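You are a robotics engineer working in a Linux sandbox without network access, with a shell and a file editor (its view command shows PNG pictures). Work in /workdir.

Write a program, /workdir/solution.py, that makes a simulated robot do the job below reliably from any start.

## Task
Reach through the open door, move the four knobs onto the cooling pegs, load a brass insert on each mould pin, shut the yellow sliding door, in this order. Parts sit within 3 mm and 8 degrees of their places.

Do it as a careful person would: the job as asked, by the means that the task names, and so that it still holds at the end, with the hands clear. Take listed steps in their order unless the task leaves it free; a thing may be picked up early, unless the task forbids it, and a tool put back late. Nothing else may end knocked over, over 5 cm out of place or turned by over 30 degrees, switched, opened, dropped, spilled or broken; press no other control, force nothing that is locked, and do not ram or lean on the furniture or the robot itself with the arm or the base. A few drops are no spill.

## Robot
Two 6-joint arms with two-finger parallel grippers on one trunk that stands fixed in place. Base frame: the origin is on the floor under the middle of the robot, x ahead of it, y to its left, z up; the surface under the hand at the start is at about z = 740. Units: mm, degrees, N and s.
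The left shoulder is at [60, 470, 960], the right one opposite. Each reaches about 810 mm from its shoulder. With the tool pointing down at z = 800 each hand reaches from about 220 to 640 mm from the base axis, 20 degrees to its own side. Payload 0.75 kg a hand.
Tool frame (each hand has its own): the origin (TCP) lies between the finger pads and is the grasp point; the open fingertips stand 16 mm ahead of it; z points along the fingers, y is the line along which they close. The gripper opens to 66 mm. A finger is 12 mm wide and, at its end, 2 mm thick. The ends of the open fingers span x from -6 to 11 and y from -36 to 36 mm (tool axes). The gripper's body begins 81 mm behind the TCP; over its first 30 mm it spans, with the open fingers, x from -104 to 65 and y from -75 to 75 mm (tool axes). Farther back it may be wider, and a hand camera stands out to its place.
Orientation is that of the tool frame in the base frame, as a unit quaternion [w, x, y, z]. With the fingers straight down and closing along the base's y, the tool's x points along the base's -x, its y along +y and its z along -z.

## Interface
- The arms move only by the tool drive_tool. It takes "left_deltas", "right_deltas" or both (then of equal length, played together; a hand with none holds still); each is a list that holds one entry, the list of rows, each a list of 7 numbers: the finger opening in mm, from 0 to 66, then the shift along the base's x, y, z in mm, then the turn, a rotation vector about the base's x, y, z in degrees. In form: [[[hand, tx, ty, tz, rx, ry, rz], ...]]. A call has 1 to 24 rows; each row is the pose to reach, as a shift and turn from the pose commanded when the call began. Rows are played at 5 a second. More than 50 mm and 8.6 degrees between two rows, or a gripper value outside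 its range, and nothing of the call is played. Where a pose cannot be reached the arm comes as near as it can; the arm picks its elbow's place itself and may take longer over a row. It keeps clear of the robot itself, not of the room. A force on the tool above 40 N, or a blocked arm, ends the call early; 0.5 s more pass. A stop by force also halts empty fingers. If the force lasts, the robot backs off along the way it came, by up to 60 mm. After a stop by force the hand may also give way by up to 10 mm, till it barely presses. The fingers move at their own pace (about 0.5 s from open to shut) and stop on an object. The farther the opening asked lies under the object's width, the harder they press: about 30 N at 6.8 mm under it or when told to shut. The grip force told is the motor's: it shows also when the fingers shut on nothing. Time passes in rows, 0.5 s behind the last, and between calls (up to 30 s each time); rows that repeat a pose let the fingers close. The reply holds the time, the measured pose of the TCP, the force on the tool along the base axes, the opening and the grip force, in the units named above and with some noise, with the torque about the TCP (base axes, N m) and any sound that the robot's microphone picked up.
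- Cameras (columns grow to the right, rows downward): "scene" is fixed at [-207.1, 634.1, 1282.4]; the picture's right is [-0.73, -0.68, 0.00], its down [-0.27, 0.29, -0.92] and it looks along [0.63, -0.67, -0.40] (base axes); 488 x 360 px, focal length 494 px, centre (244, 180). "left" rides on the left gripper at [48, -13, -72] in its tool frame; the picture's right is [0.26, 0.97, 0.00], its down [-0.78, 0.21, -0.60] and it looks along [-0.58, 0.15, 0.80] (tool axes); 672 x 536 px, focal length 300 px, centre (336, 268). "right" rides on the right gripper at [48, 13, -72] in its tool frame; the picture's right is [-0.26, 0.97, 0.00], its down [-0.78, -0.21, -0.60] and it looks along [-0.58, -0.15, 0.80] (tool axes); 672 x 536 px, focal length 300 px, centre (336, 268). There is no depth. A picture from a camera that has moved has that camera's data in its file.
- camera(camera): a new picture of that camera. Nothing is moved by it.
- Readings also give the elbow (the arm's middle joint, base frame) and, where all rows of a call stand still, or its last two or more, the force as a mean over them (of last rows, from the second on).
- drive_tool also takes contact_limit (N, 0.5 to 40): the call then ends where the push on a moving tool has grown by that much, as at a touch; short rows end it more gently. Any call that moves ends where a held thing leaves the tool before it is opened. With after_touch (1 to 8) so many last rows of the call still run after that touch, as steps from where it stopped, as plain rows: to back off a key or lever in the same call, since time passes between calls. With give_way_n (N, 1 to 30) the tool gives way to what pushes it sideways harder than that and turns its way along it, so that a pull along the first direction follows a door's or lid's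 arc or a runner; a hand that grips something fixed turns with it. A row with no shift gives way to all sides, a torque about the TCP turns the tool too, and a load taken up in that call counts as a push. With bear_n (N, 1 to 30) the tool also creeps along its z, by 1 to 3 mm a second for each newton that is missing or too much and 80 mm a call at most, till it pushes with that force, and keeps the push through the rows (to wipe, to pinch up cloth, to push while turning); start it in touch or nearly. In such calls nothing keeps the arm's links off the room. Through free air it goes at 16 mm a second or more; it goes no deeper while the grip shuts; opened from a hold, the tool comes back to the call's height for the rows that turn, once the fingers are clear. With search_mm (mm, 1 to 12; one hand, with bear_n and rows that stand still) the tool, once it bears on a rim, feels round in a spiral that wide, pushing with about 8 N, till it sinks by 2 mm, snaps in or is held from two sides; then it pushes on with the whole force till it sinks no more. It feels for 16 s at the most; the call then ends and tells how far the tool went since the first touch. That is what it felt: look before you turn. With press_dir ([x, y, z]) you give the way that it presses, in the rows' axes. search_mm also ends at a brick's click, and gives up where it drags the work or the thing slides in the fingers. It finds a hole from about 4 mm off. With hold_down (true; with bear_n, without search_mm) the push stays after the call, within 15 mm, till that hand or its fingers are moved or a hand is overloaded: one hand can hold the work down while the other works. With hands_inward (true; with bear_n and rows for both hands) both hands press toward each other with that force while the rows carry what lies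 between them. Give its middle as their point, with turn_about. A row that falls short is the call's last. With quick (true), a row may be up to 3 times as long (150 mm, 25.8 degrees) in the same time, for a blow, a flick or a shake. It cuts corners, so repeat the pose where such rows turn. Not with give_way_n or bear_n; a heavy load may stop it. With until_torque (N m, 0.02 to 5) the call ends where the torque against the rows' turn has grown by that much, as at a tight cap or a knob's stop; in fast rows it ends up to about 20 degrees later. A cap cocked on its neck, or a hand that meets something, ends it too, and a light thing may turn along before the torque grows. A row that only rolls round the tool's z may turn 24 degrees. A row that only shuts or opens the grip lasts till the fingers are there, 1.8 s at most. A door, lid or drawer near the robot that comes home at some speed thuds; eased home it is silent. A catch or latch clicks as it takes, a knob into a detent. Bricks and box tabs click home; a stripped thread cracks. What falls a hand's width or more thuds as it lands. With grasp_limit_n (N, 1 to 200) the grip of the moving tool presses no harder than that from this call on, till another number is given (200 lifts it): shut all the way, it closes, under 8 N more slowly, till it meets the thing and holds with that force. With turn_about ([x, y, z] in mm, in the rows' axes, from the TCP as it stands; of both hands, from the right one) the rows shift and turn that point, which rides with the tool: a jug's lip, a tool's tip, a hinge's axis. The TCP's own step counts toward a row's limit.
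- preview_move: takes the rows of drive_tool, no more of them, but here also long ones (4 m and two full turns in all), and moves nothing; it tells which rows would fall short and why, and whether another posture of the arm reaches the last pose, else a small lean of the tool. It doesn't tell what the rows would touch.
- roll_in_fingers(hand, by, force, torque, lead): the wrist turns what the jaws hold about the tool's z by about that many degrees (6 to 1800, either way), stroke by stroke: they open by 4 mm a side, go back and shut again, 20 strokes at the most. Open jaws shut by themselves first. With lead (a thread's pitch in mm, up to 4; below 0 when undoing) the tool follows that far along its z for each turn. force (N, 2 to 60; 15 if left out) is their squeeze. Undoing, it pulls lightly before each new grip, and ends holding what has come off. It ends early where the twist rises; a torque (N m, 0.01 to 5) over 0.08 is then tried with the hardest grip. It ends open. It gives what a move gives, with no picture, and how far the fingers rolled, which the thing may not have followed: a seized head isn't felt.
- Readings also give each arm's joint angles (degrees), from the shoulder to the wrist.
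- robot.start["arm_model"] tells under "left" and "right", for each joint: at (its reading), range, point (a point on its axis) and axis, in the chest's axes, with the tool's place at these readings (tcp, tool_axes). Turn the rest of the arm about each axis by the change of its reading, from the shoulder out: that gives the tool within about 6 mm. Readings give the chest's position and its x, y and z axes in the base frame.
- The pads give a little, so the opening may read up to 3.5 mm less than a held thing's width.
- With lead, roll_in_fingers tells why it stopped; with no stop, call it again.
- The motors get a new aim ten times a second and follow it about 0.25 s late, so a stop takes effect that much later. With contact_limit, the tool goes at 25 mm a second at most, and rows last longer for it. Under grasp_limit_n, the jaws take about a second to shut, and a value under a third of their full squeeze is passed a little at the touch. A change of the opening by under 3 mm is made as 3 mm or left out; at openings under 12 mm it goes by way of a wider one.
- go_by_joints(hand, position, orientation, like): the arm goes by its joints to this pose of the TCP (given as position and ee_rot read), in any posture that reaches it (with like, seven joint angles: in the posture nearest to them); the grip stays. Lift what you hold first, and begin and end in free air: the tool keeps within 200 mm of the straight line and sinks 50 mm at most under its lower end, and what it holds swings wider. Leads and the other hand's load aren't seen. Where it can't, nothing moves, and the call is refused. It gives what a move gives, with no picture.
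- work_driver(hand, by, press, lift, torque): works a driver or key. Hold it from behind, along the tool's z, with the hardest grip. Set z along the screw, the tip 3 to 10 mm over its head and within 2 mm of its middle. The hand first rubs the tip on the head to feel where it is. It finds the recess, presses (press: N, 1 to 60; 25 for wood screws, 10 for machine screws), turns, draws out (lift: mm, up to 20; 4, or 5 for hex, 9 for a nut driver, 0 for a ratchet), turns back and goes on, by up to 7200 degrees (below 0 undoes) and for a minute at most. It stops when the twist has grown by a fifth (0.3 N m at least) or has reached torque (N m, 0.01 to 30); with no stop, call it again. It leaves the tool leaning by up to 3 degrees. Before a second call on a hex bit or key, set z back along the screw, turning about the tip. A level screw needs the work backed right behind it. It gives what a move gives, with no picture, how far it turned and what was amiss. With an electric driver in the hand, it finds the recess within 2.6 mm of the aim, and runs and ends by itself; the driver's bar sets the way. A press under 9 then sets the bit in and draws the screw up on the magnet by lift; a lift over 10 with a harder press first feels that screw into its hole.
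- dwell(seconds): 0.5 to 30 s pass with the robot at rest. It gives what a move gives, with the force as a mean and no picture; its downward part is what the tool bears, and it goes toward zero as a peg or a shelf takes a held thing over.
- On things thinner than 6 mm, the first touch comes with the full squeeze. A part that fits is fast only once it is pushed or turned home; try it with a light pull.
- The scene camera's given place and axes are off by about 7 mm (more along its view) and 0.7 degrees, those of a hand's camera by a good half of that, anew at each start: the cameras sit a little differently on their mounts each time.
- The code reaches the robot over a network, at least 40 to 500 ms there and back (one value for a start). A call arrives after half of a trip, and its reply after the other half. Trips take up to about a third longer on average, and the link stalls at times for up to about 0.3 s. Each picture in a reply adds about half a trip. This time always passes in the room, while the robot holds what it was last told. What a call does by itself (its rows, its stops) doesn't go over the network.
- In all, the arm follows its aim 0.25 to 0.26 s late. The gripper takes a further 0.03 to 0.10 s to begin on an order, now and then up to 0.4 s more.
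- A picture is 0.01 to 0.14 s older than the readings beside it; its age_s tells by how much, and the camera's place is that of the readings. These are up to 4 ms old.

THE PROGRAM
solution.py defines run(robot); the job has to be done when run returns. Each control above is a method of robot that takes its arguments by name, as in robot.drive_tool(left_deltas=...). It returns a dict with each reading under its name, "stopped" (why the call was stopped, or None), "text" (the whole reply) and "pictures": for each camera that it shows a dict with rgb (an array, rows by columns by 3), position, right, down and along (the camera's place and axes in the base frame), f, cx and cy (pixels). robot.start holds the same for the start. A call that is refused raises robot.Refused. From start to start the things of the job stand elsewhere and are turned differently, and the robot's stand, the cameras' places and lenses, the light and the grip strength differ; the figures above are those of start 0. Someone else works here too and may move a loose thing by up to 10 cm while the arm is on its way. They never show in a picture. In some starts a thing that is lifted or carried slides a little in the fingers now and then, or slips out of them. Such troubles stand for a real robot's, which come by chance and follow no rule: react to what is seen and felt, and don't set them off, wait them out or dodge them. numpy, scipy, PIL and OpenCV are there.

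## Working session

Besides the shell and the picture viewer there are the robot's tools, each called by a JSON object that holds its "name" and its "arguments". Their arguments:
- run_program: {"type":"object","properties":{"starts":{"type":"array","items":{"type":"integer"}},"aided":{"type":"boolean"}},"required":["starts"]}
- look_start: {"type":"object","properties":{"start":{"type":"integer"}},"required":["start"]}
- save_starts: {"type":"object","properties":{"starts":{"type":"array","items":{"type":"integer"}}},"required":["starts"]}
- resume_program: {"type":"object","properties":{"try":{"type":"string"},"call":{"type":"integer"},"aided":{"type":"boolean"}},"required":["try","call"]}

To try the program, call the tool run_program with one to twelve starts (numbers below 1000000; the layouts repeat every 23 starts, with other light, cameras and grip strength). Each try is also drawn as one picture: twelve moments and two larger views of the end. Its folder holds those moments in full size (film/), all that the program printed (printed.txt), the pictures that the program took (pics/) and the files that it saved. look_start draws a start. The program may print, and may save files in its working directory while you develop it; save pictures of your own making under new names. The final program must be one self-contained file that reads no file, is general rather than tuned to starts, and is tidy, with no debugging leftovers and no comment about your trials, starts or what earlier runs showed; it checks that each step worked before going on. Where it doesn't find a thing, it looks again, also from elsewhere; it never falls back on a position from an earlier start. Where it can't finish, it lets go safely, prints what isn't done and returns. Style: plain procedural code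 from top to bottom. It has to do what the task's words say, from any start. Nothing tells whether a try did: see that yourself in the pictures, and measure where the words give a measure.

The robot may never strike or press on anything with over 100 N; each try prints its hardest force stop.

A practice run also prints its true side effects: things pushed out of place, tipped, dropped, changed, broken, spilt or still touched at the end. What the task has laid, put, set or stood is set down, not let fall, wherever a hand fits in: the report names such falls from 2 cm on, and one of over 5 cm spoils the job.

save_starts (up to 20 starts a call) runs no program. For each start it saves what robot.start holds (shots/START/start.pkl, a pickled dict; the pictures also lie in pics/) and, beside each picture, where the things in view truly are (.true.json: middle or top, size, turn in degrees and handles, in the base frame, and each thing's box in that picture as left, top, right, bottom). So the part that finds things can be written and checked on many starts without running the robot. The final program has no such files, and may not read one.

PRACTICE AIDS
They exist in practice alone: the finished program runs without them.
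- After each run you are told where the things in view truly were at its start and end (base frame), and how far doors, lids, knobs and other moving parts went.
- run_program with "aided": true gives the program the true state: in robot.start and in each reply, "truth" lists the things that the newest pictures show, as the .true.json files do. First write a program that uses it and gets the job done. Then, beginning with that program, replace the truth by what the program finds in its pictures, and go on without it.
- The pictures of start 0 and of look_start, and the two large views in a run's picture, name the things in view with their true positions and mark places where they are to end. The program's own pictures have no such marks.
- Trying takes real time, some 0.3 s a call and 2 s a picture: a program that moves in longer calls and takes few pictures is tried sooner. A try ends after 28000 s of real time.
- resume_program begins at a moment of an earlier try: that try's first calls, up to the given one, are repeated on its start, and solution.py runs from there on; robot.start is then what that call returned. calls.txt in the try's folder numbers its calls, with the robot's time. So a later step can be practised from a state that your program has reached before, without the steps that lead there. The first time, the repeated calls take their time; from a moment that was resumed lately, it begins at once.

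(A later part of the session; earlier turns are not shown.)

{"name": "run_program", "arguments": {"starts": [6], "aided": true}}

```text
start 6: the program ran to its end; ended at 97 s after 66 calls; force stops 0; side effects: ip knob is still touched; picture: runs/010_start6/film.png
truly, at the start (base frame, mm): fluted knob middle [458.0, 14.0, 849.0], turned -97.0 degrees; brass insert middle [355.0, 304.0, 749.0], turned 125.0 degrees; fluted knob middle [433.0, -54.0, 849.0], turned -90.0 degrees; brass insert middle [327.0, 183.0, 749.0], turned 99.0 degrees; fluted knob middle [517.0, 33.0, 849.0], turned -90.0 degrees; brass insert middle [348.0, 149.0, 749.0], turned 170.0 degrees; fluted knob middle [517.0, -54.0, 849.0], turned -90.0 degrees; brass insert middle [346.0, 59.0, 749.0], turned -19.0 degrees; yellow sliding door middle [394.0, 373.0, 1003.0], slid to 395.0 (shut 0.0, open 395.0)
truly, at the end (base frame, mm): fluted knob middle [282.0, -95.0, 767.0], turned -127.0 degrees; brass insert middle [355.0, 304.0, 749.0], turned 125.0 degrees; fluted knob middle [433.0, -54.0, 849.0], turned -90.0 degrees; brass insert middle [327.0, 183.0, 749.0], turned 99.0 degrees; fluted knob middle [517.0, 33.0, 849.0], turned -90.0 degrees; brass insert middle [348.0, 149.0, 749.0], turned 170.0 degrees; fluted knob middle [517.0, -54.0, 849.0], turned -90.0 degrees; brass insert middle [346.0, 59.0, 749.0], turned -19.0 degrees; yellow sliding door middle [394.0, 373.0, 1003.0], slid to 395.0 (shut 0.0, open 395.0); leaflet middle [477.0, -488.0, 873.0], turned -101.0 degrees
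truly, parts that move: yellow sliding door slides from 0 (shut) to 395 (open) mm: 395 at the start, 395 to 395 on the way, 395 at the end
e "solution.py", line 1099, in travel
    take_path(world, arm, inverse(arm, position, axes))
    ~~~~~~~~~^^^^^^^^^^^^^^^^^^^^^^^^^^^^^^^^^^^^^^^^^^
  File "solution.py", line 1107, in take_path
    go(world, arm, joints)
    ~~^^^^^^^^^^^^^^^^^^^^
  File "solution.py", line 1060, in go
    follow(world, arm, np.outer(np.cumsum(steps) / steps.sum(), change))
    ~~~~~~^^^^^^^^^^^^^^^^^^^^^^^^^^^^^^^^^^^^^^^^^^^^^^^^^^^^^^^^^^^^^^
  File "solution.py", line 1047, in follow
    stopped = play(world, arm, batch)
  File "solution.py", line 1014, in play
    reply = world.robot.drive_tool(**{arm.name + "_deltas": [rows.tolist()]}, **options)
  File "solution.py", line 1687, in f
    r = getattr(s.r, n)(**k); DBG['calls'] += 1
           ~~~~~~~~~~~~^^
Refused: row 2 steps farther than a row can; nothing moved
Traceback (most recent call last):
  File "solution.py", line 1693, in run
    try: _run(Counting(robot))
         ~~~~^^^^^^^^^^^^^^^^^
  File "solution.py", line 1653, in run
    move_parts(world, KNOB)
    ~~~~~~~~~~^^^^^^^^^^^^^
  File "solution.py", line 1524, in move_parts
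    put(world, holding[0], target)
    ~~~^^^^^^^^^^^^^^^^^^^^^^^^^^^
  File "solution.py", line 1466, in put
    travel(world, arm, above(attitude, HOVER + 6), attitude)
    ~~~~~~^^^^^^^^^^^^^^^^^^^^^^^^^^^^^^^^^^^^^^^^^^^^^^^^^^
  File "solution.py", line 1099, in travel
    take_path(world, arm, inverse(arm, position, axes))
    ~~~~~~~~~^^^^^^^^^^^^^^^^^^^^^^^^^^^^^^^^^^^^^^^^^^
  File "solution.py", line 1107, in take_path
    go(world, arm, joints)
    ~~^^^^^^^^^^^^^^^^^^^^
  File "solution.py", line 1060, in go
    follow(world, arm, np.outer(np.cumsum(steps) / steps.sum(), change))
    ~~~~~~^^^^^^^^^^^^^^^^^^^^^^^^^^^^^^^^^^^^^^^^^^^^^^^^^^^^^^^^^^^^^^
  File "solution.py", line 1047, in follow
    stopped = play(world, arm, batch)
  File "solution.py", line 1014, in play
    reply = world.robot.drive_tool(**{arm.name + "_deltas": [rows.tolist()]}, **options)
  File "solution.py", line 1687, in f
    r = getattr(s.r, n)(**k); DBG['calls'] += 1
Refused: row 2 steps farther than a row can; nothing moved

real 42 cpu 6
```

```bash
cd /workdir && wc -l src/*.py dev/dbg.py && cat src/p1.py
```

```text
  682 src/p1.py
  222 src/p2.py
  218 src/p3.py
  144 src/p4.py
  394 src/p5.py
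   36 dev/dbg.py
 1696 total
"""Take the four knobs off the mould, load a brass insert on each pin and shut the door.

The hand cameras see the machine's edges, which tell both where the machine stands and how far the
arms' readings are off. Every part is looked at again before it is gripped, while it is held and
after it is let go. Lengths are in mm, angles in degrees.
"""
from itertools import product
from types import SimpleNamespace

import cv2
import numpy as np
from scipy.linalg import block_diag
from scipy.optimize import linear_sum_assignment
from scipy.sparse.csgraph import dijkstra
from scipy.spatial.transform import Rotation

UP = np.array([0.0, 0.0, 1.0])
HANDS = ("left", "right")
LOG = []
NOTE = TRACE = SEEN = lambda *a: None

# ---------------------------------------------------------------------------------------------
# The equipment. x and y count from the middle of the mould, z from the floor. Each frame has its
# own shift and turn, which is measured; the machine's carries the others.
# ---------------------------------------------------------------------------------------------
FRAMES = ("machine", "mould", "cooling", "rack", "door")
TABLE_Z = 740.0
MOULD_Z = 835.0
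PLATE_Z = 752.0
DOOR_TRAVEL = 395.0
HANDLE = np.array([-126.2, 235.4, 930.0])
DISC_RADIUS = 21.8
PIN_RADIUS, PIN_TOP_RADIUS = 4.0, 2.9
PIN_HEIGHT = {"mould": 15.0, "cooling": 13.8, "rack": 6.8}
PINS = {
    "mould": [(x, y, MOULD_Z) for x in (42.2, -42.2) for y in (43.6, -43.6)],
    "cooling": [(-193.0, -190.0 + 70.0 * k, PLATE_Z) for k in (1.5, 0.5, -0.5, -1.5)],
    "rack": [(-193.0, 170.0 + 50.0 * k, PLATE_Z) for k in (1.5, 0.5, -0.5, -1.5)],
}

# Colour mixes (red, green, blue) that are higher inside an outline than outside.
YELLOW = np.array([0.5, 0.5, -1.0])
BLUISH = np.array([-1.0, 0.0, 1.0])
STEEL = np.array([-4.0, 0.0, 4.0])
DARK_STEEL = np.array([1.5, 0.0, -2.5])
BRIGHT = np.array([0.33, 0.34, 0.33])
REDDISH = np.array([1.0, 0.0, 0.0])
BRASS = np.array([1.2, 0.0, -2.0])
PALE_GREY = np.column_stack([BRIGHT + 0.3 * REDDISH, 2 * BLUISH])

# name: frame, lowest corner, highest corner, colour of the outline if it serves as a landmark
BOXES = {
    "table": ("machine", (-330, -1200, 700), (700, 1200, TABLE_Z), None),
    "sill": ("machine", (-92.6, -210, TABLE_Z), (-66, 600, 754), None),
    "bed": ("machine", (-67, -210, TABLE_Z), (440, 210, 779.7), None),
    "slide": ("mould", (-69.5, -97, 783), (69.5, 97, 789.5), None),
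    "runners": ("machine", (-66, -91, 779.7), (400, 91, 784.5), None),
    "mould": ("mould", (-63.7, -84.6, 789.5), (62.2, 84.6, MOULD_Z), DARK_STEEL),
    "left panel": ("machine", (-48, 200, 779.7), (402.6, 205, 860.2), YELLOW),
    "right panel": ("machine", (-48, -205, 779.7), (402.6, -200, 860.2), YELLOW),
    "left pane": ("machine", (-48, 202, 866), (440, 205, 1300), None),
    "right pane": ("machine", (-48, -205, 866), (440, -202, 1300), None),
    "left post": ("machine", (-66, 194.8, 779.7), (-48, 210, 1300), YELLOW),
    "right post": ("machine", (-66, -210, 779.7), (-48, -194.8, 1300), YELLOW),
    "top rail": ("machine", (-100, -215, 1275), (-47, 610, 1320), None),
    "press": ("machine", (170, -150, 925), (420, 150, 1300), None),
    "door": ("door", (-85.8, 195.6, 758), (-75.5, 605, 1280), YELLOW),
    "handle": ("door", (-131.7, 229.9, 866), (-120.7, 240.9, 994), -YELLOW),
    "handle foot": ("door", (-126, 229.9, 864), (-86, 240.9, 876), None),
    "handle head": ("door", (-126, 229.9, 984), (-86, 240.9, 996), None),
    "cooling": ("cooling", (-234.7, -339.6, TABLE_Z), (-165.6, -40.7, PLATE_Z), BLUISH),
    "rack": ("rack", (-224.8, 60.5, TABLE_Z), (-175.5, 279.8, PLATE_Z), -BRIGHT),
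}
DOOR_BOXES = ("door", "handle", "handle foot", "handle head")
SILL_EDGE = ("machine", (-92.6, -209.7, 753.6), (-70, 190, 753.6), STEEL)
# Room kept free for the leaflet stand beside the machine, and the robot's own deck (base frame).
LEAFLET_ROOM = [((-150, -750, 740), (200, -225, 830)), ((-110, -750, 740), (200, -225, 920)),
                ((-50, -750, 740), (200, -225, 1010)), ((-215, -750, 740), (200, -400, 800))]
DECK = ((-220, -620, 780), (178, 620, 833))

# rings: radius and height above the middle along the part's outline; grip_at: height of the grip
KNOB = SimpleNamespace(name="knob", rings=((22, -14), (19, 9), (15.5, 14)), half=14.0, radius=22.0,
                       colour=PALE_GREY, sure=0.6, reversible=False, goal="cooling",
                       opening=58.0, gaps=(30, 47), grip_at=0.0)
INSERT = SimpleNamespace(name="insert", rings=((7.8, -9), (7.8, 9)), half=9.0, radius=8.0,
                         colour=BRASS, sure=0.7, reversible=True, goal="mould",
                         opening=34.0, gaps=(9, 19.5), grip_at=3.5)
BORE_RADIUS = 4.6

# ---------------------------------------------------------------------------------------------
# The hand (tool frame). A finger's y counts outward from its gripping face.
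# ---------------------------------------------------------------------------------------------
GRIP_POINT = np.array([3.5, 0.0, 11.0])
FINGER_EDGES = np.array([[(8.6, -0.7, 14.9), (0.1, -0.9, 14.6)],
                         [(-0.1, -0.9, 15.4), (-23.9, 5.6, -52.1)],
                         [(8.6, 0.6, 16.8), (18.5, 20.5, -30.8)]])
FINGER_PIECES = [np.array(p, float) for p in (
    [(8.5, 0, 17), (0, 0, 15.5), (8.5, 2, 17), (0, 2, 15.5), (-29, 8, -50), (-29, 25, -50),
     (17, 6, -33), (18, 19, -33), (15, 8, -55), (15, 25, -55)],
    [(x, y, z) for x, z in ((17, -33), (27, -42), (28, -48), (24, -56), (21, -66), (-29, -50),
                            (-25, -66)) for y in (6, 25)])]
# z, and the spans in x and y there
FINGER_SECTIONS = ((16.5, 0, 8.6, -0.9, 1.2), (11, -1.7, 9.8, -0.5, 3), (4, -4.3, 11.3, 0.2, 5.7),
                   (-5, -7.6, 13.2, 1.1, 9.3), (-16, -12, 15.5, 2.2, 13.6), (-29, -17, 18, 3.5, 19.5),
                   (-43, -23, 28, 5, 25), (-57, -27, 25, 6, 25))
# Middle and radius: the fingers' rail, the brackets on both sides and the wrist.
BODY_SPHERES = (*((0, y, -88, 28) for y in (-52, -26, 0, 26, 52)), (38, 0, -105, 25),
                (-82, 0, -112, 31), (-45, 0, -128, 26), (0, 0, -125, 38), (0, 0, -160, 38),
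                (0, 0, -198, 38))
PATH_MARGIN = 22.0
HOVER = 38.0
DEAR = 10.0
RELEASE = 14.0
HANDLE_GRIP = np.array([3.0, 0.0, 5.0])
# The attitudes of the hand to choose from.
YAWS = np.arange(-180.0, 180.0, 15.0)
LEANS = np.arange(-50.0, 81.0, 5.0)
# Half the dead band of each joint, and the joints' range with some room to spare.
PLAY = np.array([0.14, 0.28, 0.32, 0.15, 0.15, 0.15])
JOINT_LOW = np.array([-120.0, -60.0, 28.0, -150.0, 14.0, -165.0])
JOINT_HIGH = np.array([120.0, 66.0, 168.0, 150.0, 118.0, 165.0])


class Setback(Exception):
    """A step did not work and has to be tried again."""


class GiveUp(Exception):
    """A step cannot be done."""


# ---------------------------------------------------------------------------------------------
# Geometry and kinematics
# ---------------------------------------------------------------------------------------------
def unit(v):
    return v / np.maximum(np.linalg.norm(v, axis=-1, keepdims=True), 1e-9)


def rotation(vector):
    return Rotation.from_rotvec(vector, degrees=True).as_matrix()


def rotation_vector(matrix):
    return Rotation.from_matrix(matrix).as_rotvec(degrees=True)


def about(axis, angle):
    """Rotation matrices about the axis of that index, for an angle or an array of them."""
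    angle = np.radians(angle)
    i, j = (axis + 1) % 3, (axis + 2) % 3
    matrix = np.zeros(np.shape(angle) + (3, 3))
    matrix[..., axis, axis] = 1.0
    matrix[..., i, i] = matrix[..., j, j] = np.cos(angle)
    matrix[..., j, i] = np.sin(angle)
    matrix[..., i, j] = -np.sin(angle)
    return matrix


def angle_between(a, b):
    return np.degrees(np.arccos(np.clip(np.sum(unit(a) * unit(b), axis=-1), -1, 1)))


def across(axis):
    """Two unit vectors square to the axis and to each other; the first is level."""
    first = unit(np.cross(UP, axis)) if abs(axis[2]) < 0.9999 else np.array([0.0, 1.0, 0.0])
    return np.array([first, np.cross(axis, first)])


def hand_attitude(yaw, lean):
    """Tool axes with the fingers closing level and leaning from straight down toward yaw."""
    return about(2, yaw) @ about(1, 180.0 - np.asarray(lean))


def chain(arm, q):
    """Elbow, wrist, TCP and tool axes for one or many sets of the six joint angles."""
    q = np.asarray(q, float)
    swing = about(2, arm.side * q[..., 0])
    elbow = arm.shoulder + (swing @ about(1, q[..., 1] + arm.crook))[..., 2] * arm.lengths[0]
    forearm = swing @ about(1, q[..., 1] + q[..., 2])
    wrist = elbow + forearm[..., 2] * arm.lengths[1]
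    axes = (forearm @ about(2, arm.side * q[..., 3]) @ about(1, q[..., 4])
            @ about(2, arm.side * q[..., 5]))
    return elbow, wrist, wrist + axes[..., 2] * arm.lengths[2], axes


def forward(arm, q):
    return chain(arm, q)[2:]


def inverse(arm, position, axes):
    """Joint angles for one or many tool poses, with the elbow up. Out of reach, the elbow is
    straight, which lies outside the joints' range."""
    upper, fore, hand = arm.lengths
    to_wrist = position - axes[..., 2] * hand - arm.shoulder
    heading = np.degrees(np.arctan2(to_wrist[..., 1], to_wrist[..., 0]))
    span = np.linalg.norm(to_wrist, axis=-1)
    aim = angle_between(to_wrist, UP)
    rise, drop = (np.degrees(np.arccos(np.clip((a * a + span ** 2 - b * b) / (2 * a * span), -1, 1)))
                  for a, b in ((upper, fore), (fore, upper)))
    rest = np.swapaxes(about(2, heading) @ about(1, aim + drop), -1, -2) @ axes
    return np.stack([arm.side * heading, aim - rise - arm.crook, rise + drop + arm.crook,
                     arm.side * np.degrees(np.arctan2(rest[..., 1, 2], rest[..., 0, 2])),
                     np.degrees(np.arccos(np.clip(rest[..., 2, 2], -1, 1))),
                     arm.side * np.degrees(np.arctan2(rest[..., 2, 1], -rest[..., 2, 0]))], axis=-1)


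def joints_near(arm, q, position, axes=None):
    """The joint angles nearest to q that give this position and, if given, these axes."""
    for _ in range(2):
        positions, attitudes = forward(arm, q + np.vstack([np.zeros(6), 0.01 * np.eye(6)]))
        misses = position - positions
        if axes is not None:
            misses = np.hstack([misses, 5 * rotation_vector(axes @ np.swapaxes(attitudes, 1, 2))])
        slope = (misses[0] - misses[1:]).T / 0.01
        q = q + np.linalg.solve(slope.T @ slope + 0.01 * np.eye(6), slope.T @ misses[0])
    return q


def picture_axes(picture):
    return Rotation.from_matrix(np.column_stack([picture[k] for k in ("right", "down", "along")])
                                ).as_matrix()


def take_reading(arm, reply):
    """Note an arm's joints and grip from a reply; the TCP's reading refines the joints'."""
    coarse = np.delete(np.array(reply[arm.name + "_joint angles"], float), 2)
    arm.q = joints_near(arm, coarse, np.array(reply[arm.name + "_position"], float))
    arm.gap = float(reply[arm.name + "_finger_gap"])
    arm.force = np.array(reply[arm.name + "_wrist_force"], float)


def new_arm(start, name):
    model = start["arm_model"][name]
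    shoulder, elbow, wrist = (np.array(model["point"][k], float) for k in (1, 3, 5))
    upper = elbow - shoulder
    outward = about(2, -np.sign(shoulder[1]) * model["at"][0])[:, 0]
    arm = SimpleNamespace(
        name=name, side=-np.sign(shoulder[1]), index=12 * HANDS.index(name),
        shoulder=shoulder + np.array(start["chest position"]),
        lengths=np.linalg.norm([upper, wrist - elbow, np.array(model["tcp"]) - wrist], axis=1),
        crook=np.degrees(np.arctan2(upper @ outward, upper[2])) - model["at"][1],
        opening=66.0, held=None, grip=None, parked=False)
    take_reading(arm, start)
    arm.command = arm.q.copy()
    position, axes = forward(arm, arm.q)
    picture = start["pictures"][name]
    arm.mount = (np.array(picture["position"]) - position) @ axes, axes.T @ picture_axes(picture)
    return arm


# ---------------------------------------------------------------------------------------------
# What is believed about the arms' errors and the equipment's place (a Kalman filter). For each
# arm: six joint offsets, the camera's shift and its turn; for each frame: x, y and turn.
# ---------------------------------------------------------------------------------------------
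def new_world(robot):
    arm_spread = [1.0, 1.0, 1.0, 2.5, 2.0, 2.5] + [3.5] * 3 + [0.3] * 3
    frame_spread = [30, 30, 5] + [3, 3, 0.5] + [4, 4, 0.7] * 2 + [1, 6, 0.05]
    return SimpleNamespace(
        robot=robot, arms=[new_arm(robot.start, name) for name in HANDS], parts=[],
        state=np.zeros(39), cov=np.diag(np.square(2 * arm_spread + frame_spread)),
        turn_of=KNOB, knob_lost=False, lost_at=None, setbacks=0, random=np.random.default_rng(0))


def frame_slice(frame):
    return slice(24 + 3 * FRAMES.index(frame), 27 + 3 * FRAMES.index(frame))


def frame_pose(state, frame):
    """Origin and axes of a frame in the base frame."""
    x, y, turn = state[frame_slice("machine")]
    origin, axes = np.array([x, y, 0.0]), about(2, turn)
    if frame != "machine":
        x, y, turn = state[frame_slice(frame)]
        origin, axes = origin + axes @ [x, y, 0.0], axes @ about(2, turn)
    return origin, axes


def placed(state, frame, points):
    origin, axes = frame_pose(state, frame)
    return origin + np.asarray(points, float) @ axes.T


def true_joints(world, arm):
    return arm.q + world.state[arm.index:arm.index + 6]


def tool_pose(world, arm):
    return forward(arm, true_joints(world, arm))


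def camera_at(state, view):
    """The camera of a view, with the errors of this state taken out."""
    errors = state[view.arm.index:view.arm.index + 12]
    position, axes = forward(view.arm, view.q + errors[:6])
    return SimpleNamespace(position=position + axes @ (view.arm.mount[0] + errors[6:9]),
                           axes=axes @ rotation(errors[9:]) @ view.arm.mount[1],
< truncated lines 313-397 >
...----------------
def new_view(arm, picture):
    axes = picture_axes(picture) @ arm.mount[1].T
    q = joints_near(arm, arm.q, np.array(picture["position"]) - axes @ arm.mount[0], axes)
    rgb = np.asarray(picture["rgb"], np.float32)[..., :3]
    return SimpleNamespace(arm=arm, q=q, gap=arm.gap, f=float(picture["f"]),
                           centre=np.array([picture["cx"], picture["cy"]], float),
                           rgb=cv2.GaussianBlur(rgb, (0, 0), 0.7))


def project(camera, points):
    local = (points - camera.position) @ camera.axes
    return camera.centre + camera.f * local[..., :2] / np.maximum(local[..., 2:], 1.0)


def rays_through(camera, pixels):
    flat = (pixels - camera.centre) / camera.f
    return unit(np.concatenate([flat, np.ones(flat.shape[:-1] + (1,))], axis=-1) @ camera.axes.T)


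def sample(image, pixels, mode=cv2.INTER_LINEAR):
    """The image's values at pixels of any shape."""
    flat = np.clip(pixels.reshape(-1, 2) - 0.5, -9, 9999).astype(np.float32)
    values = cv2.remap(image, np.resize(flat, (len(flat) // 500 + 1, 500, 2)), None, mode,
                       borderMode=cv2.BORDER_REPLICATE)
    return values.reshape(-1, *image.shape[2:])[:len(flat)].reshape(pixels.shape[:-1] + image.shape[2:])


def finger_points(camera, gap, side, points):
    position, axes = camera.tool
    return position + ((points + [0, gap / 2, 0]) * [1, side, 1]) @ axes.T


def set_camera(world, view, rim=3):
    """Give the view its camera as now believed, and mark what the fingers leave free."""
    view.camera = camera_at(world.state, view)
    free = np.ones(view.rgb.shape[:2], np.uint8)
    for side, piece in product((-1, 1), FINGER_PIECES):
        corners = project(view.camera, finger_points(view.camera, view.gap, side, piece))
        cv2.fillConvexPoly(free, cv2.convexHull(np.round(corners).astype(np.int32)), 0)
    free[[0, -1]] = free[:, [0, -1]] = 0
    view.free = cv2.erode(free, np.ones((2 * rim + 1, 2 * rim + 1), np.uint8))


def in_picture(view, points):
    ahead = (points - view.camera.position) @ view.camera.axes[:, 2] > 20
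    return ahead & (sample(view.free, project(view.camera, points), cv2.INTER_NEAREST) > 0)


def in_sight(view, obstacles, points):
    """Which points no obstacle hides from the camera."""
    gone = np.zeros(len(points))
    length = np.linalg.norm(view.camera.position - points, axis=1)
    toward = unit(view.camera.position - points)
    seen = np.ones(len(points), bool)
    for _ in range(22):
        room = distance_to(obstacles, points + toward * np.minimum(gone, length)[:, None])
        seen &= (room > -0.7) | (gone == 0)
        gone += np.maximum(room, 2.5 + gone / 15)
    return seen


def circle(centre, axis, radius, count=40):
    turn = np.linspace(0, 2 * np.pi, count, endpoint=False)
    return centre + radius * np.column_stack([np.cos(turn), np.sin(turn)]) @ across(axis)


def round_outline(camera, corners, count):
    """Points along the outline of a convex body, and the outward normals in the picture."""
    pixels = project(camera, corners)
    hull = cv2.convexHull(pixels.astype(np.float32), returnPoints=False)[:, 0]
    hull = np.append(hull, hull[0])
    run = np.append(0, np.cumsum(np.linalg.norm(np.diff(pixels[hull], axis=0), axis=1)))
    stops = np.linspace(0, run[-1], count, endpoint=False)
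    points = np.column_stack([np.interp(stops, run, corners[hull, k]) for k in range(3)])
    pixels = project(camera, points)
    normals = unit(np.roll(pixels, 1, 0) - np.roll(pixels, -1, 0))[:, ::-1] * [1, -1]
    return points, normals * np.sign(np.sum((pixels - pixels.mean(0)) * normals))


def line_outline(camera, start, end, outward, count):
    """Points along a straight edge, and its normals in the picture on the outward side."""
    points = start + np.outer((np.arange(count) + 0.5) / count, end - start)
    pixels = project(camera, points)
    normals = unit(project(camera, points + unit(end - start)) - pixels)[:, ::-1] * [1, -1]
    side = np.sum((project(camera, points + outward) - pixels) * normals, axis=1)
    return points, normals * np.sign(side)[:, None]


def box_outlines(camera, pose, low, high):
    """The edges of a box between a face that the camera sees and one that it doesn't."""
    origin, axes = pose
    eye = (camera.position - origin) @ axes
    corners = np.array([low, high], float)
    facing = np.array([eye < corners[0], eye > corners[1]])
    for k, a, b in product(range(3), (0, 1), (0, 1)):
        i, j = (k + 1) % 3, (k + 2) % 3
        if facing[a, i] != facing[b, j] and high[k] - low[k] > 25:
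            ends, outward = corners.copy(), np.zeros(3)
            ends[:, i], ends[:, j] = corners[a, i], corners[b, j]
            outward[[i, j]] = 2 * a - 1, 2 * b - 1
            yield line_outline(camera, *(origin + ends @ axes.T), axes @ outward,
                               int((high[k] - low[k]) / 6))


def landmarks(state, camera):
    """The outlines of the equipment, each as frame, colour, points and normals."""
    marks = [(frame, colour, *edge) for frame, low, high, colour in (*BOXES.values(), SILL_EDGE)
             if colour is not None
             for edge in box_outlines(camera, frame_pose(state, frame), low, high)]
    rounds = [("mould", BRIGHT, foot, DISC_RADIUS, 60) for foot in PINS["mould"]]
    rounds += [(frame, REDDISH, foot + UP * PIN_HEIGHT[frame], PIN_TOP_RADIUS, 16)
               for frame in ("cooling", "rack") for foot in PINS[frame]]
    for frame, colour, centre, radius, count in rounds:
        corners = placed(state, frame, circle(np.array(centre), UP, radius))
        if np.all((corners - camera.position) @ camera.axes[:, 2] > 20):
            points, normals = round_outline(camera, corners, count)
            whole = (frame != "mould") | (np.abs((points - placed(state, frame, UP))
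                                                 @ frame_pose(state, frame)[1][:, 0]) < 60.0)
            marks.append((frame, colour, points[whole], normals[whole]))
    return marks


def contrast(inside, outside, colour):
    """How much more of a colour, or of any of several, lies inside than outside, relative to the
    brightness."""
    step = (inside - outside) @ colour
    if colour.ndim == 2:
        step = step.max(axis=-1)
    return step / ((inside + outside) @ BRIGHT / 2 + 25)


def outline_match(view, points, normals, colour, width):
    """For each point from -1 to 1, how well the picture shows an edge there; and which of the
    points lie in the picture."""
    pixels = project(view.camera, points)
    step = contrast(sample(view.rgb, pixels - width * normals),
                    sample(view.rgb, pixels + width * normals), colour)
    return np.clip(step / 0.4, -1, 1), in_picture(view, points)


def find_edges(view, pixels, normals, colour, reach):
    """The best edge within reach along each normal: its pixel, and whether there is one."""
    offsets = np.arange(-reach - 2.5, reach + 2.6, 0.5)
    profile = sample(view.rgb, pixels[:, None] + offsets[:, None] * normals[:, None])
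    inside = (profile[:, :-8] + profile[:, 1:-7] + profile[:, 2:-6] + profile[:, 3:-5]) / 4
    outside = (profile[:, 5:-3] + profile[:, 6:-2] + profile[:, 7:-1] + profile[:, 8:]) / 4
    level = profile.mean(1, keepdims=True)
    steps = contrast(level + (inside - outside) / 2, level - (inside - outside) / 2, colour)
    offsets = offsets[4:-4]
    best = 1 + np.argmax((steps * np.exp(-0.5 * (offsets / reach) ** 2))[:, 1:-1], axis=1)
    rows = np.arange(len(pixels))
    for _ in range(2):
        climb = np.sign(steps[rows, best + 1] - steps[rows, best - 1]).astype(int)
        best = np.clip(np.where(steps[rows, best + climb] > steps[rows, best], best + climb, best),
                       1, len(offsets) - 2)
    before, peak, after = (steps[rows, best + k] for k in (-1, 0, 1))
    shift = offsets[best] + 0.25 * (after - before) / np.maximum(2 * peak - before - after, 1e-6)
    return pixels + shift[:, None] * normals, (peak > 0.1) & (peak >= np.maximum(before, after))


# ---------------------------------------------------------------------------------------------
# Measuring the camera's mount, the arms' errors and the equipment's place
# ---------------------------------------------------------------------------------------------
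def finger_outlines(camera, gap):
    """The fingers' edges near their tips, as points and normals."""
    edges = []
    for side in (-1, 1):
        middle = finger_points(camera, gap, side, np.array([-2.0, 8.0, -15.0]))
        for edge, count in zip(FINGER_EDGES, (10, 30, 30)):
            start, end = finger_points(camera, gap, side, edge)
            edges.append(line_outline(camera, start, end, unit((start + end) / 2 - middle), count))
    return (np.concatenate(column) for column in zip(*edges))


def measure_mount(world, view):
    """Find how the camera sits on the hand from where it sees the open fingers."""
    shift = slice(view.arm.index + 6, view.arm.index + 9)
    camera = camera_at(world.state, view)
    points, normals = finger_outlines(camera, view.gap)
    best = np.zeros(3)
    for spread, width in ((4.0, 4.0), (1.2, 2.0)):
        tries = best + spread * world.random.normal(size=(4000, 3))
        pixels = project(camera, points - (tries @ camera.tool[1].T)[:, None])
        step = contrast(sample(view.rgb, pixels - width * normals),
                        sample(view.rgb, pixels + width * normals), -BRIGHT)
        best = tries[np.argmax(np.clip(step, -0.3, 0.6).mean(1))]
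    estimate = world.state.copy()
    estimate[shift] += best
    for reach in (5.0, 3.0):
        camera = camera_at(estimate, view)
        points, normals = finger_outlines(camera, view.gap)
        edges, found = find_edges(view, project(camera, points), normals, -BRIGHT, reach)

        def misses(state):
            camera = camera_at(state, view)
            points, _ = finger_outlines(camera, view.gap)
            return np.sum((project(camera, points) - edges) * normals, axis=1)[found] / 2.0

        estimate, cov = fit_step(misses, estimate, world.state, world.cov, reach / 4)
    good = np.sum(np.abs(misses(estimate)) < 0.75) > 0.55 * len(points)
    if good:
        world.state, world.cov = estimate, cov
    return good


def measure_attitude(world, view):
    """Turn the camera till the picture's straight lines run along the machine's axes."""
    grey = (255 * (view.rgb @ BRIGHT / 255) ** 0.6).astype(np.uint8)
    lines = cv2.createLineSegmentDetector().detect(grey)[0].reshape(-1, 2, 2) + 0.5
    lengths = np.linalg.norm(lines[:, 0] - lines[:, 1], axis=1)
    lines, weights = lines[lengths > 25], np.minimum(lengths[lengths > 25], 120)

    def planes(state):
        rays = rays_through(camera_at(state, view), lines)
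        return unit(np.cross(rays[:, 0], rays[:, 1])) @ frame_pose(state, "machine")[1]

    normals, best = planes(world.state), np.zeros(3)
    for spread, sharpness in (((7, 7, 20), 0.02), ((1.5, 1.5, 1.5), 0.006)):
        tries = best + world.random.uniform(-1, 1, (12000, 3)) * spread
        off = np.abs(rotation(tries) @ normals.T).min(1)
        best = tries[np.argmax(np.exp(-(off / sharpness) ** 2) @ weights)]

    def attitude(state):
        return frame_pose(state, "machine")[1].T @ camera_at(state, view).axes

    seen, estimate = rotation(best) @ attitude(world.state), world.state
    for _ in range(2):
        estimate, cov = fit_step(lambda s: rotation_vector(attitude(s) @ seen.T) / 0.4,
                                 estimate, world.state, world.cov, 1e3)
    world.state, world.cov = estimate, cov


def search_frame(world, views, frame, xs, ys, step):
    """Move a frame to where its outlines fit the views best, near any of these shifts."""
    index = frame_slice(frame).start
    nearby = np.array(list(product(np.linspace(-step / 2, step / 2, 11), repeat=2)))
    best = (-np.inf, None)
    for node in product(xs, ys):
        state = world.state.copy()
        state[index:index + 2] = node
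        shifts = np.pad(nearby, ((0, 0), (0, 1))) @ frame_pose(state, frame)[1].T
        score = np.zeros(len(nearby))
        for view in views:
            for own, colour, points, normals in landmarks(state, view.camera):
                if frame in ("machine", own):
                    match, shown = outline_match(view, points[::2] + shifts[:, None], normals[::2],
                                                 colour, 4.0)
                    score += np.sum((match - 0.2) * shown, axis=1)
        best = max(best, (score.max(), tuple(node + nearby[np.argmax(score)])))
    world.state[index:index + 2] = best[1]


def measure_place(world, view, reaches=(9.0, 5.0, 3.0)):
    """Fit the equipment's outlines to a view. Returns how many points of each frame fit, and how
    many should have."""
    drift = np.zeros(len(world.state))
    drift[frame_slice("mould").start:] = [0.2, 0.2, 0.02] * 3 + [0.1, 0.5, 0.0]
    world.cov = world.cov + np.diag(drift ** 2)
    set_camera(world, view)
    obstacles = in_the_way(world, view)
    marks = landmarks(world.state, view.camera)
    points, normals = (np.concatenate([m[k] for m in marks]) for k in (2, 3))
    owner = np.concatenate([np.full(len(m[2]), k) for k, m in enumerate(marks)])
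    shown = in_picture(view, points)
    shown[shown] = in_sight(view, obstacles, points[shown])
    points, normals, owner = points[shown], normals[shown], owner[shown]
    frames = np.array([FRAMES.index(m[0]) for m in marks])[owner]

    def poses(state):
        origins, axes = zip(*(frame_pose(state, frame) for frame in FRAMES))
        return np.array(origins)[frames], np.array(axes)[frames]

    origins, axes = poses(world.state)
    local = np.einsum("ni,nij->nj", points - origins, axes)

    def pixels(state):
        origins, axes = poses(state)
        return project(camera_at(state, view), origins + np.einsum("nij,nj->ni", axes, local))

    def misses(state):
        return np.sum((pixels(state) - edges) * normals, axis=1)[found] / 1.5

    estimate = world.state
    for reach in reaches:
        edges, found = pixels(estimate), np.zeros(len(points), bool)
        for k in np.unique(owner):
            own = owner == k
            edges[own], found[own] = find_edges(view, edges[own], normals[own], marks[k][1], reach)
        estimate, cov = fit_step(misses, estimate, world.state, world.cov, reach / 3)
    world.state, world.cov = estimate, cov
    set_camera(world, view)
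    fitting = frames[found][np.abs(misses(estimate)) < 1.0]
    view.debug = (pixels(estimate), edges, found, normals, points, owner, marks)
    return {frame: (int(np.sum(fitting == k)), int(np.sum(frames == k)))
            for k, frame in enumerate(FRAMES)}


def loosen_arm(world, arm, way):
    """An arm's errors change a little as its posture does."""
    joints = np.arange(arm.index, arm.index + 6)
    world.cov[joints, joints] += np.square([0.04, 0.08, 0.08, 0.1, 0.1, 0.1]) * min(way / 60, 2)
```

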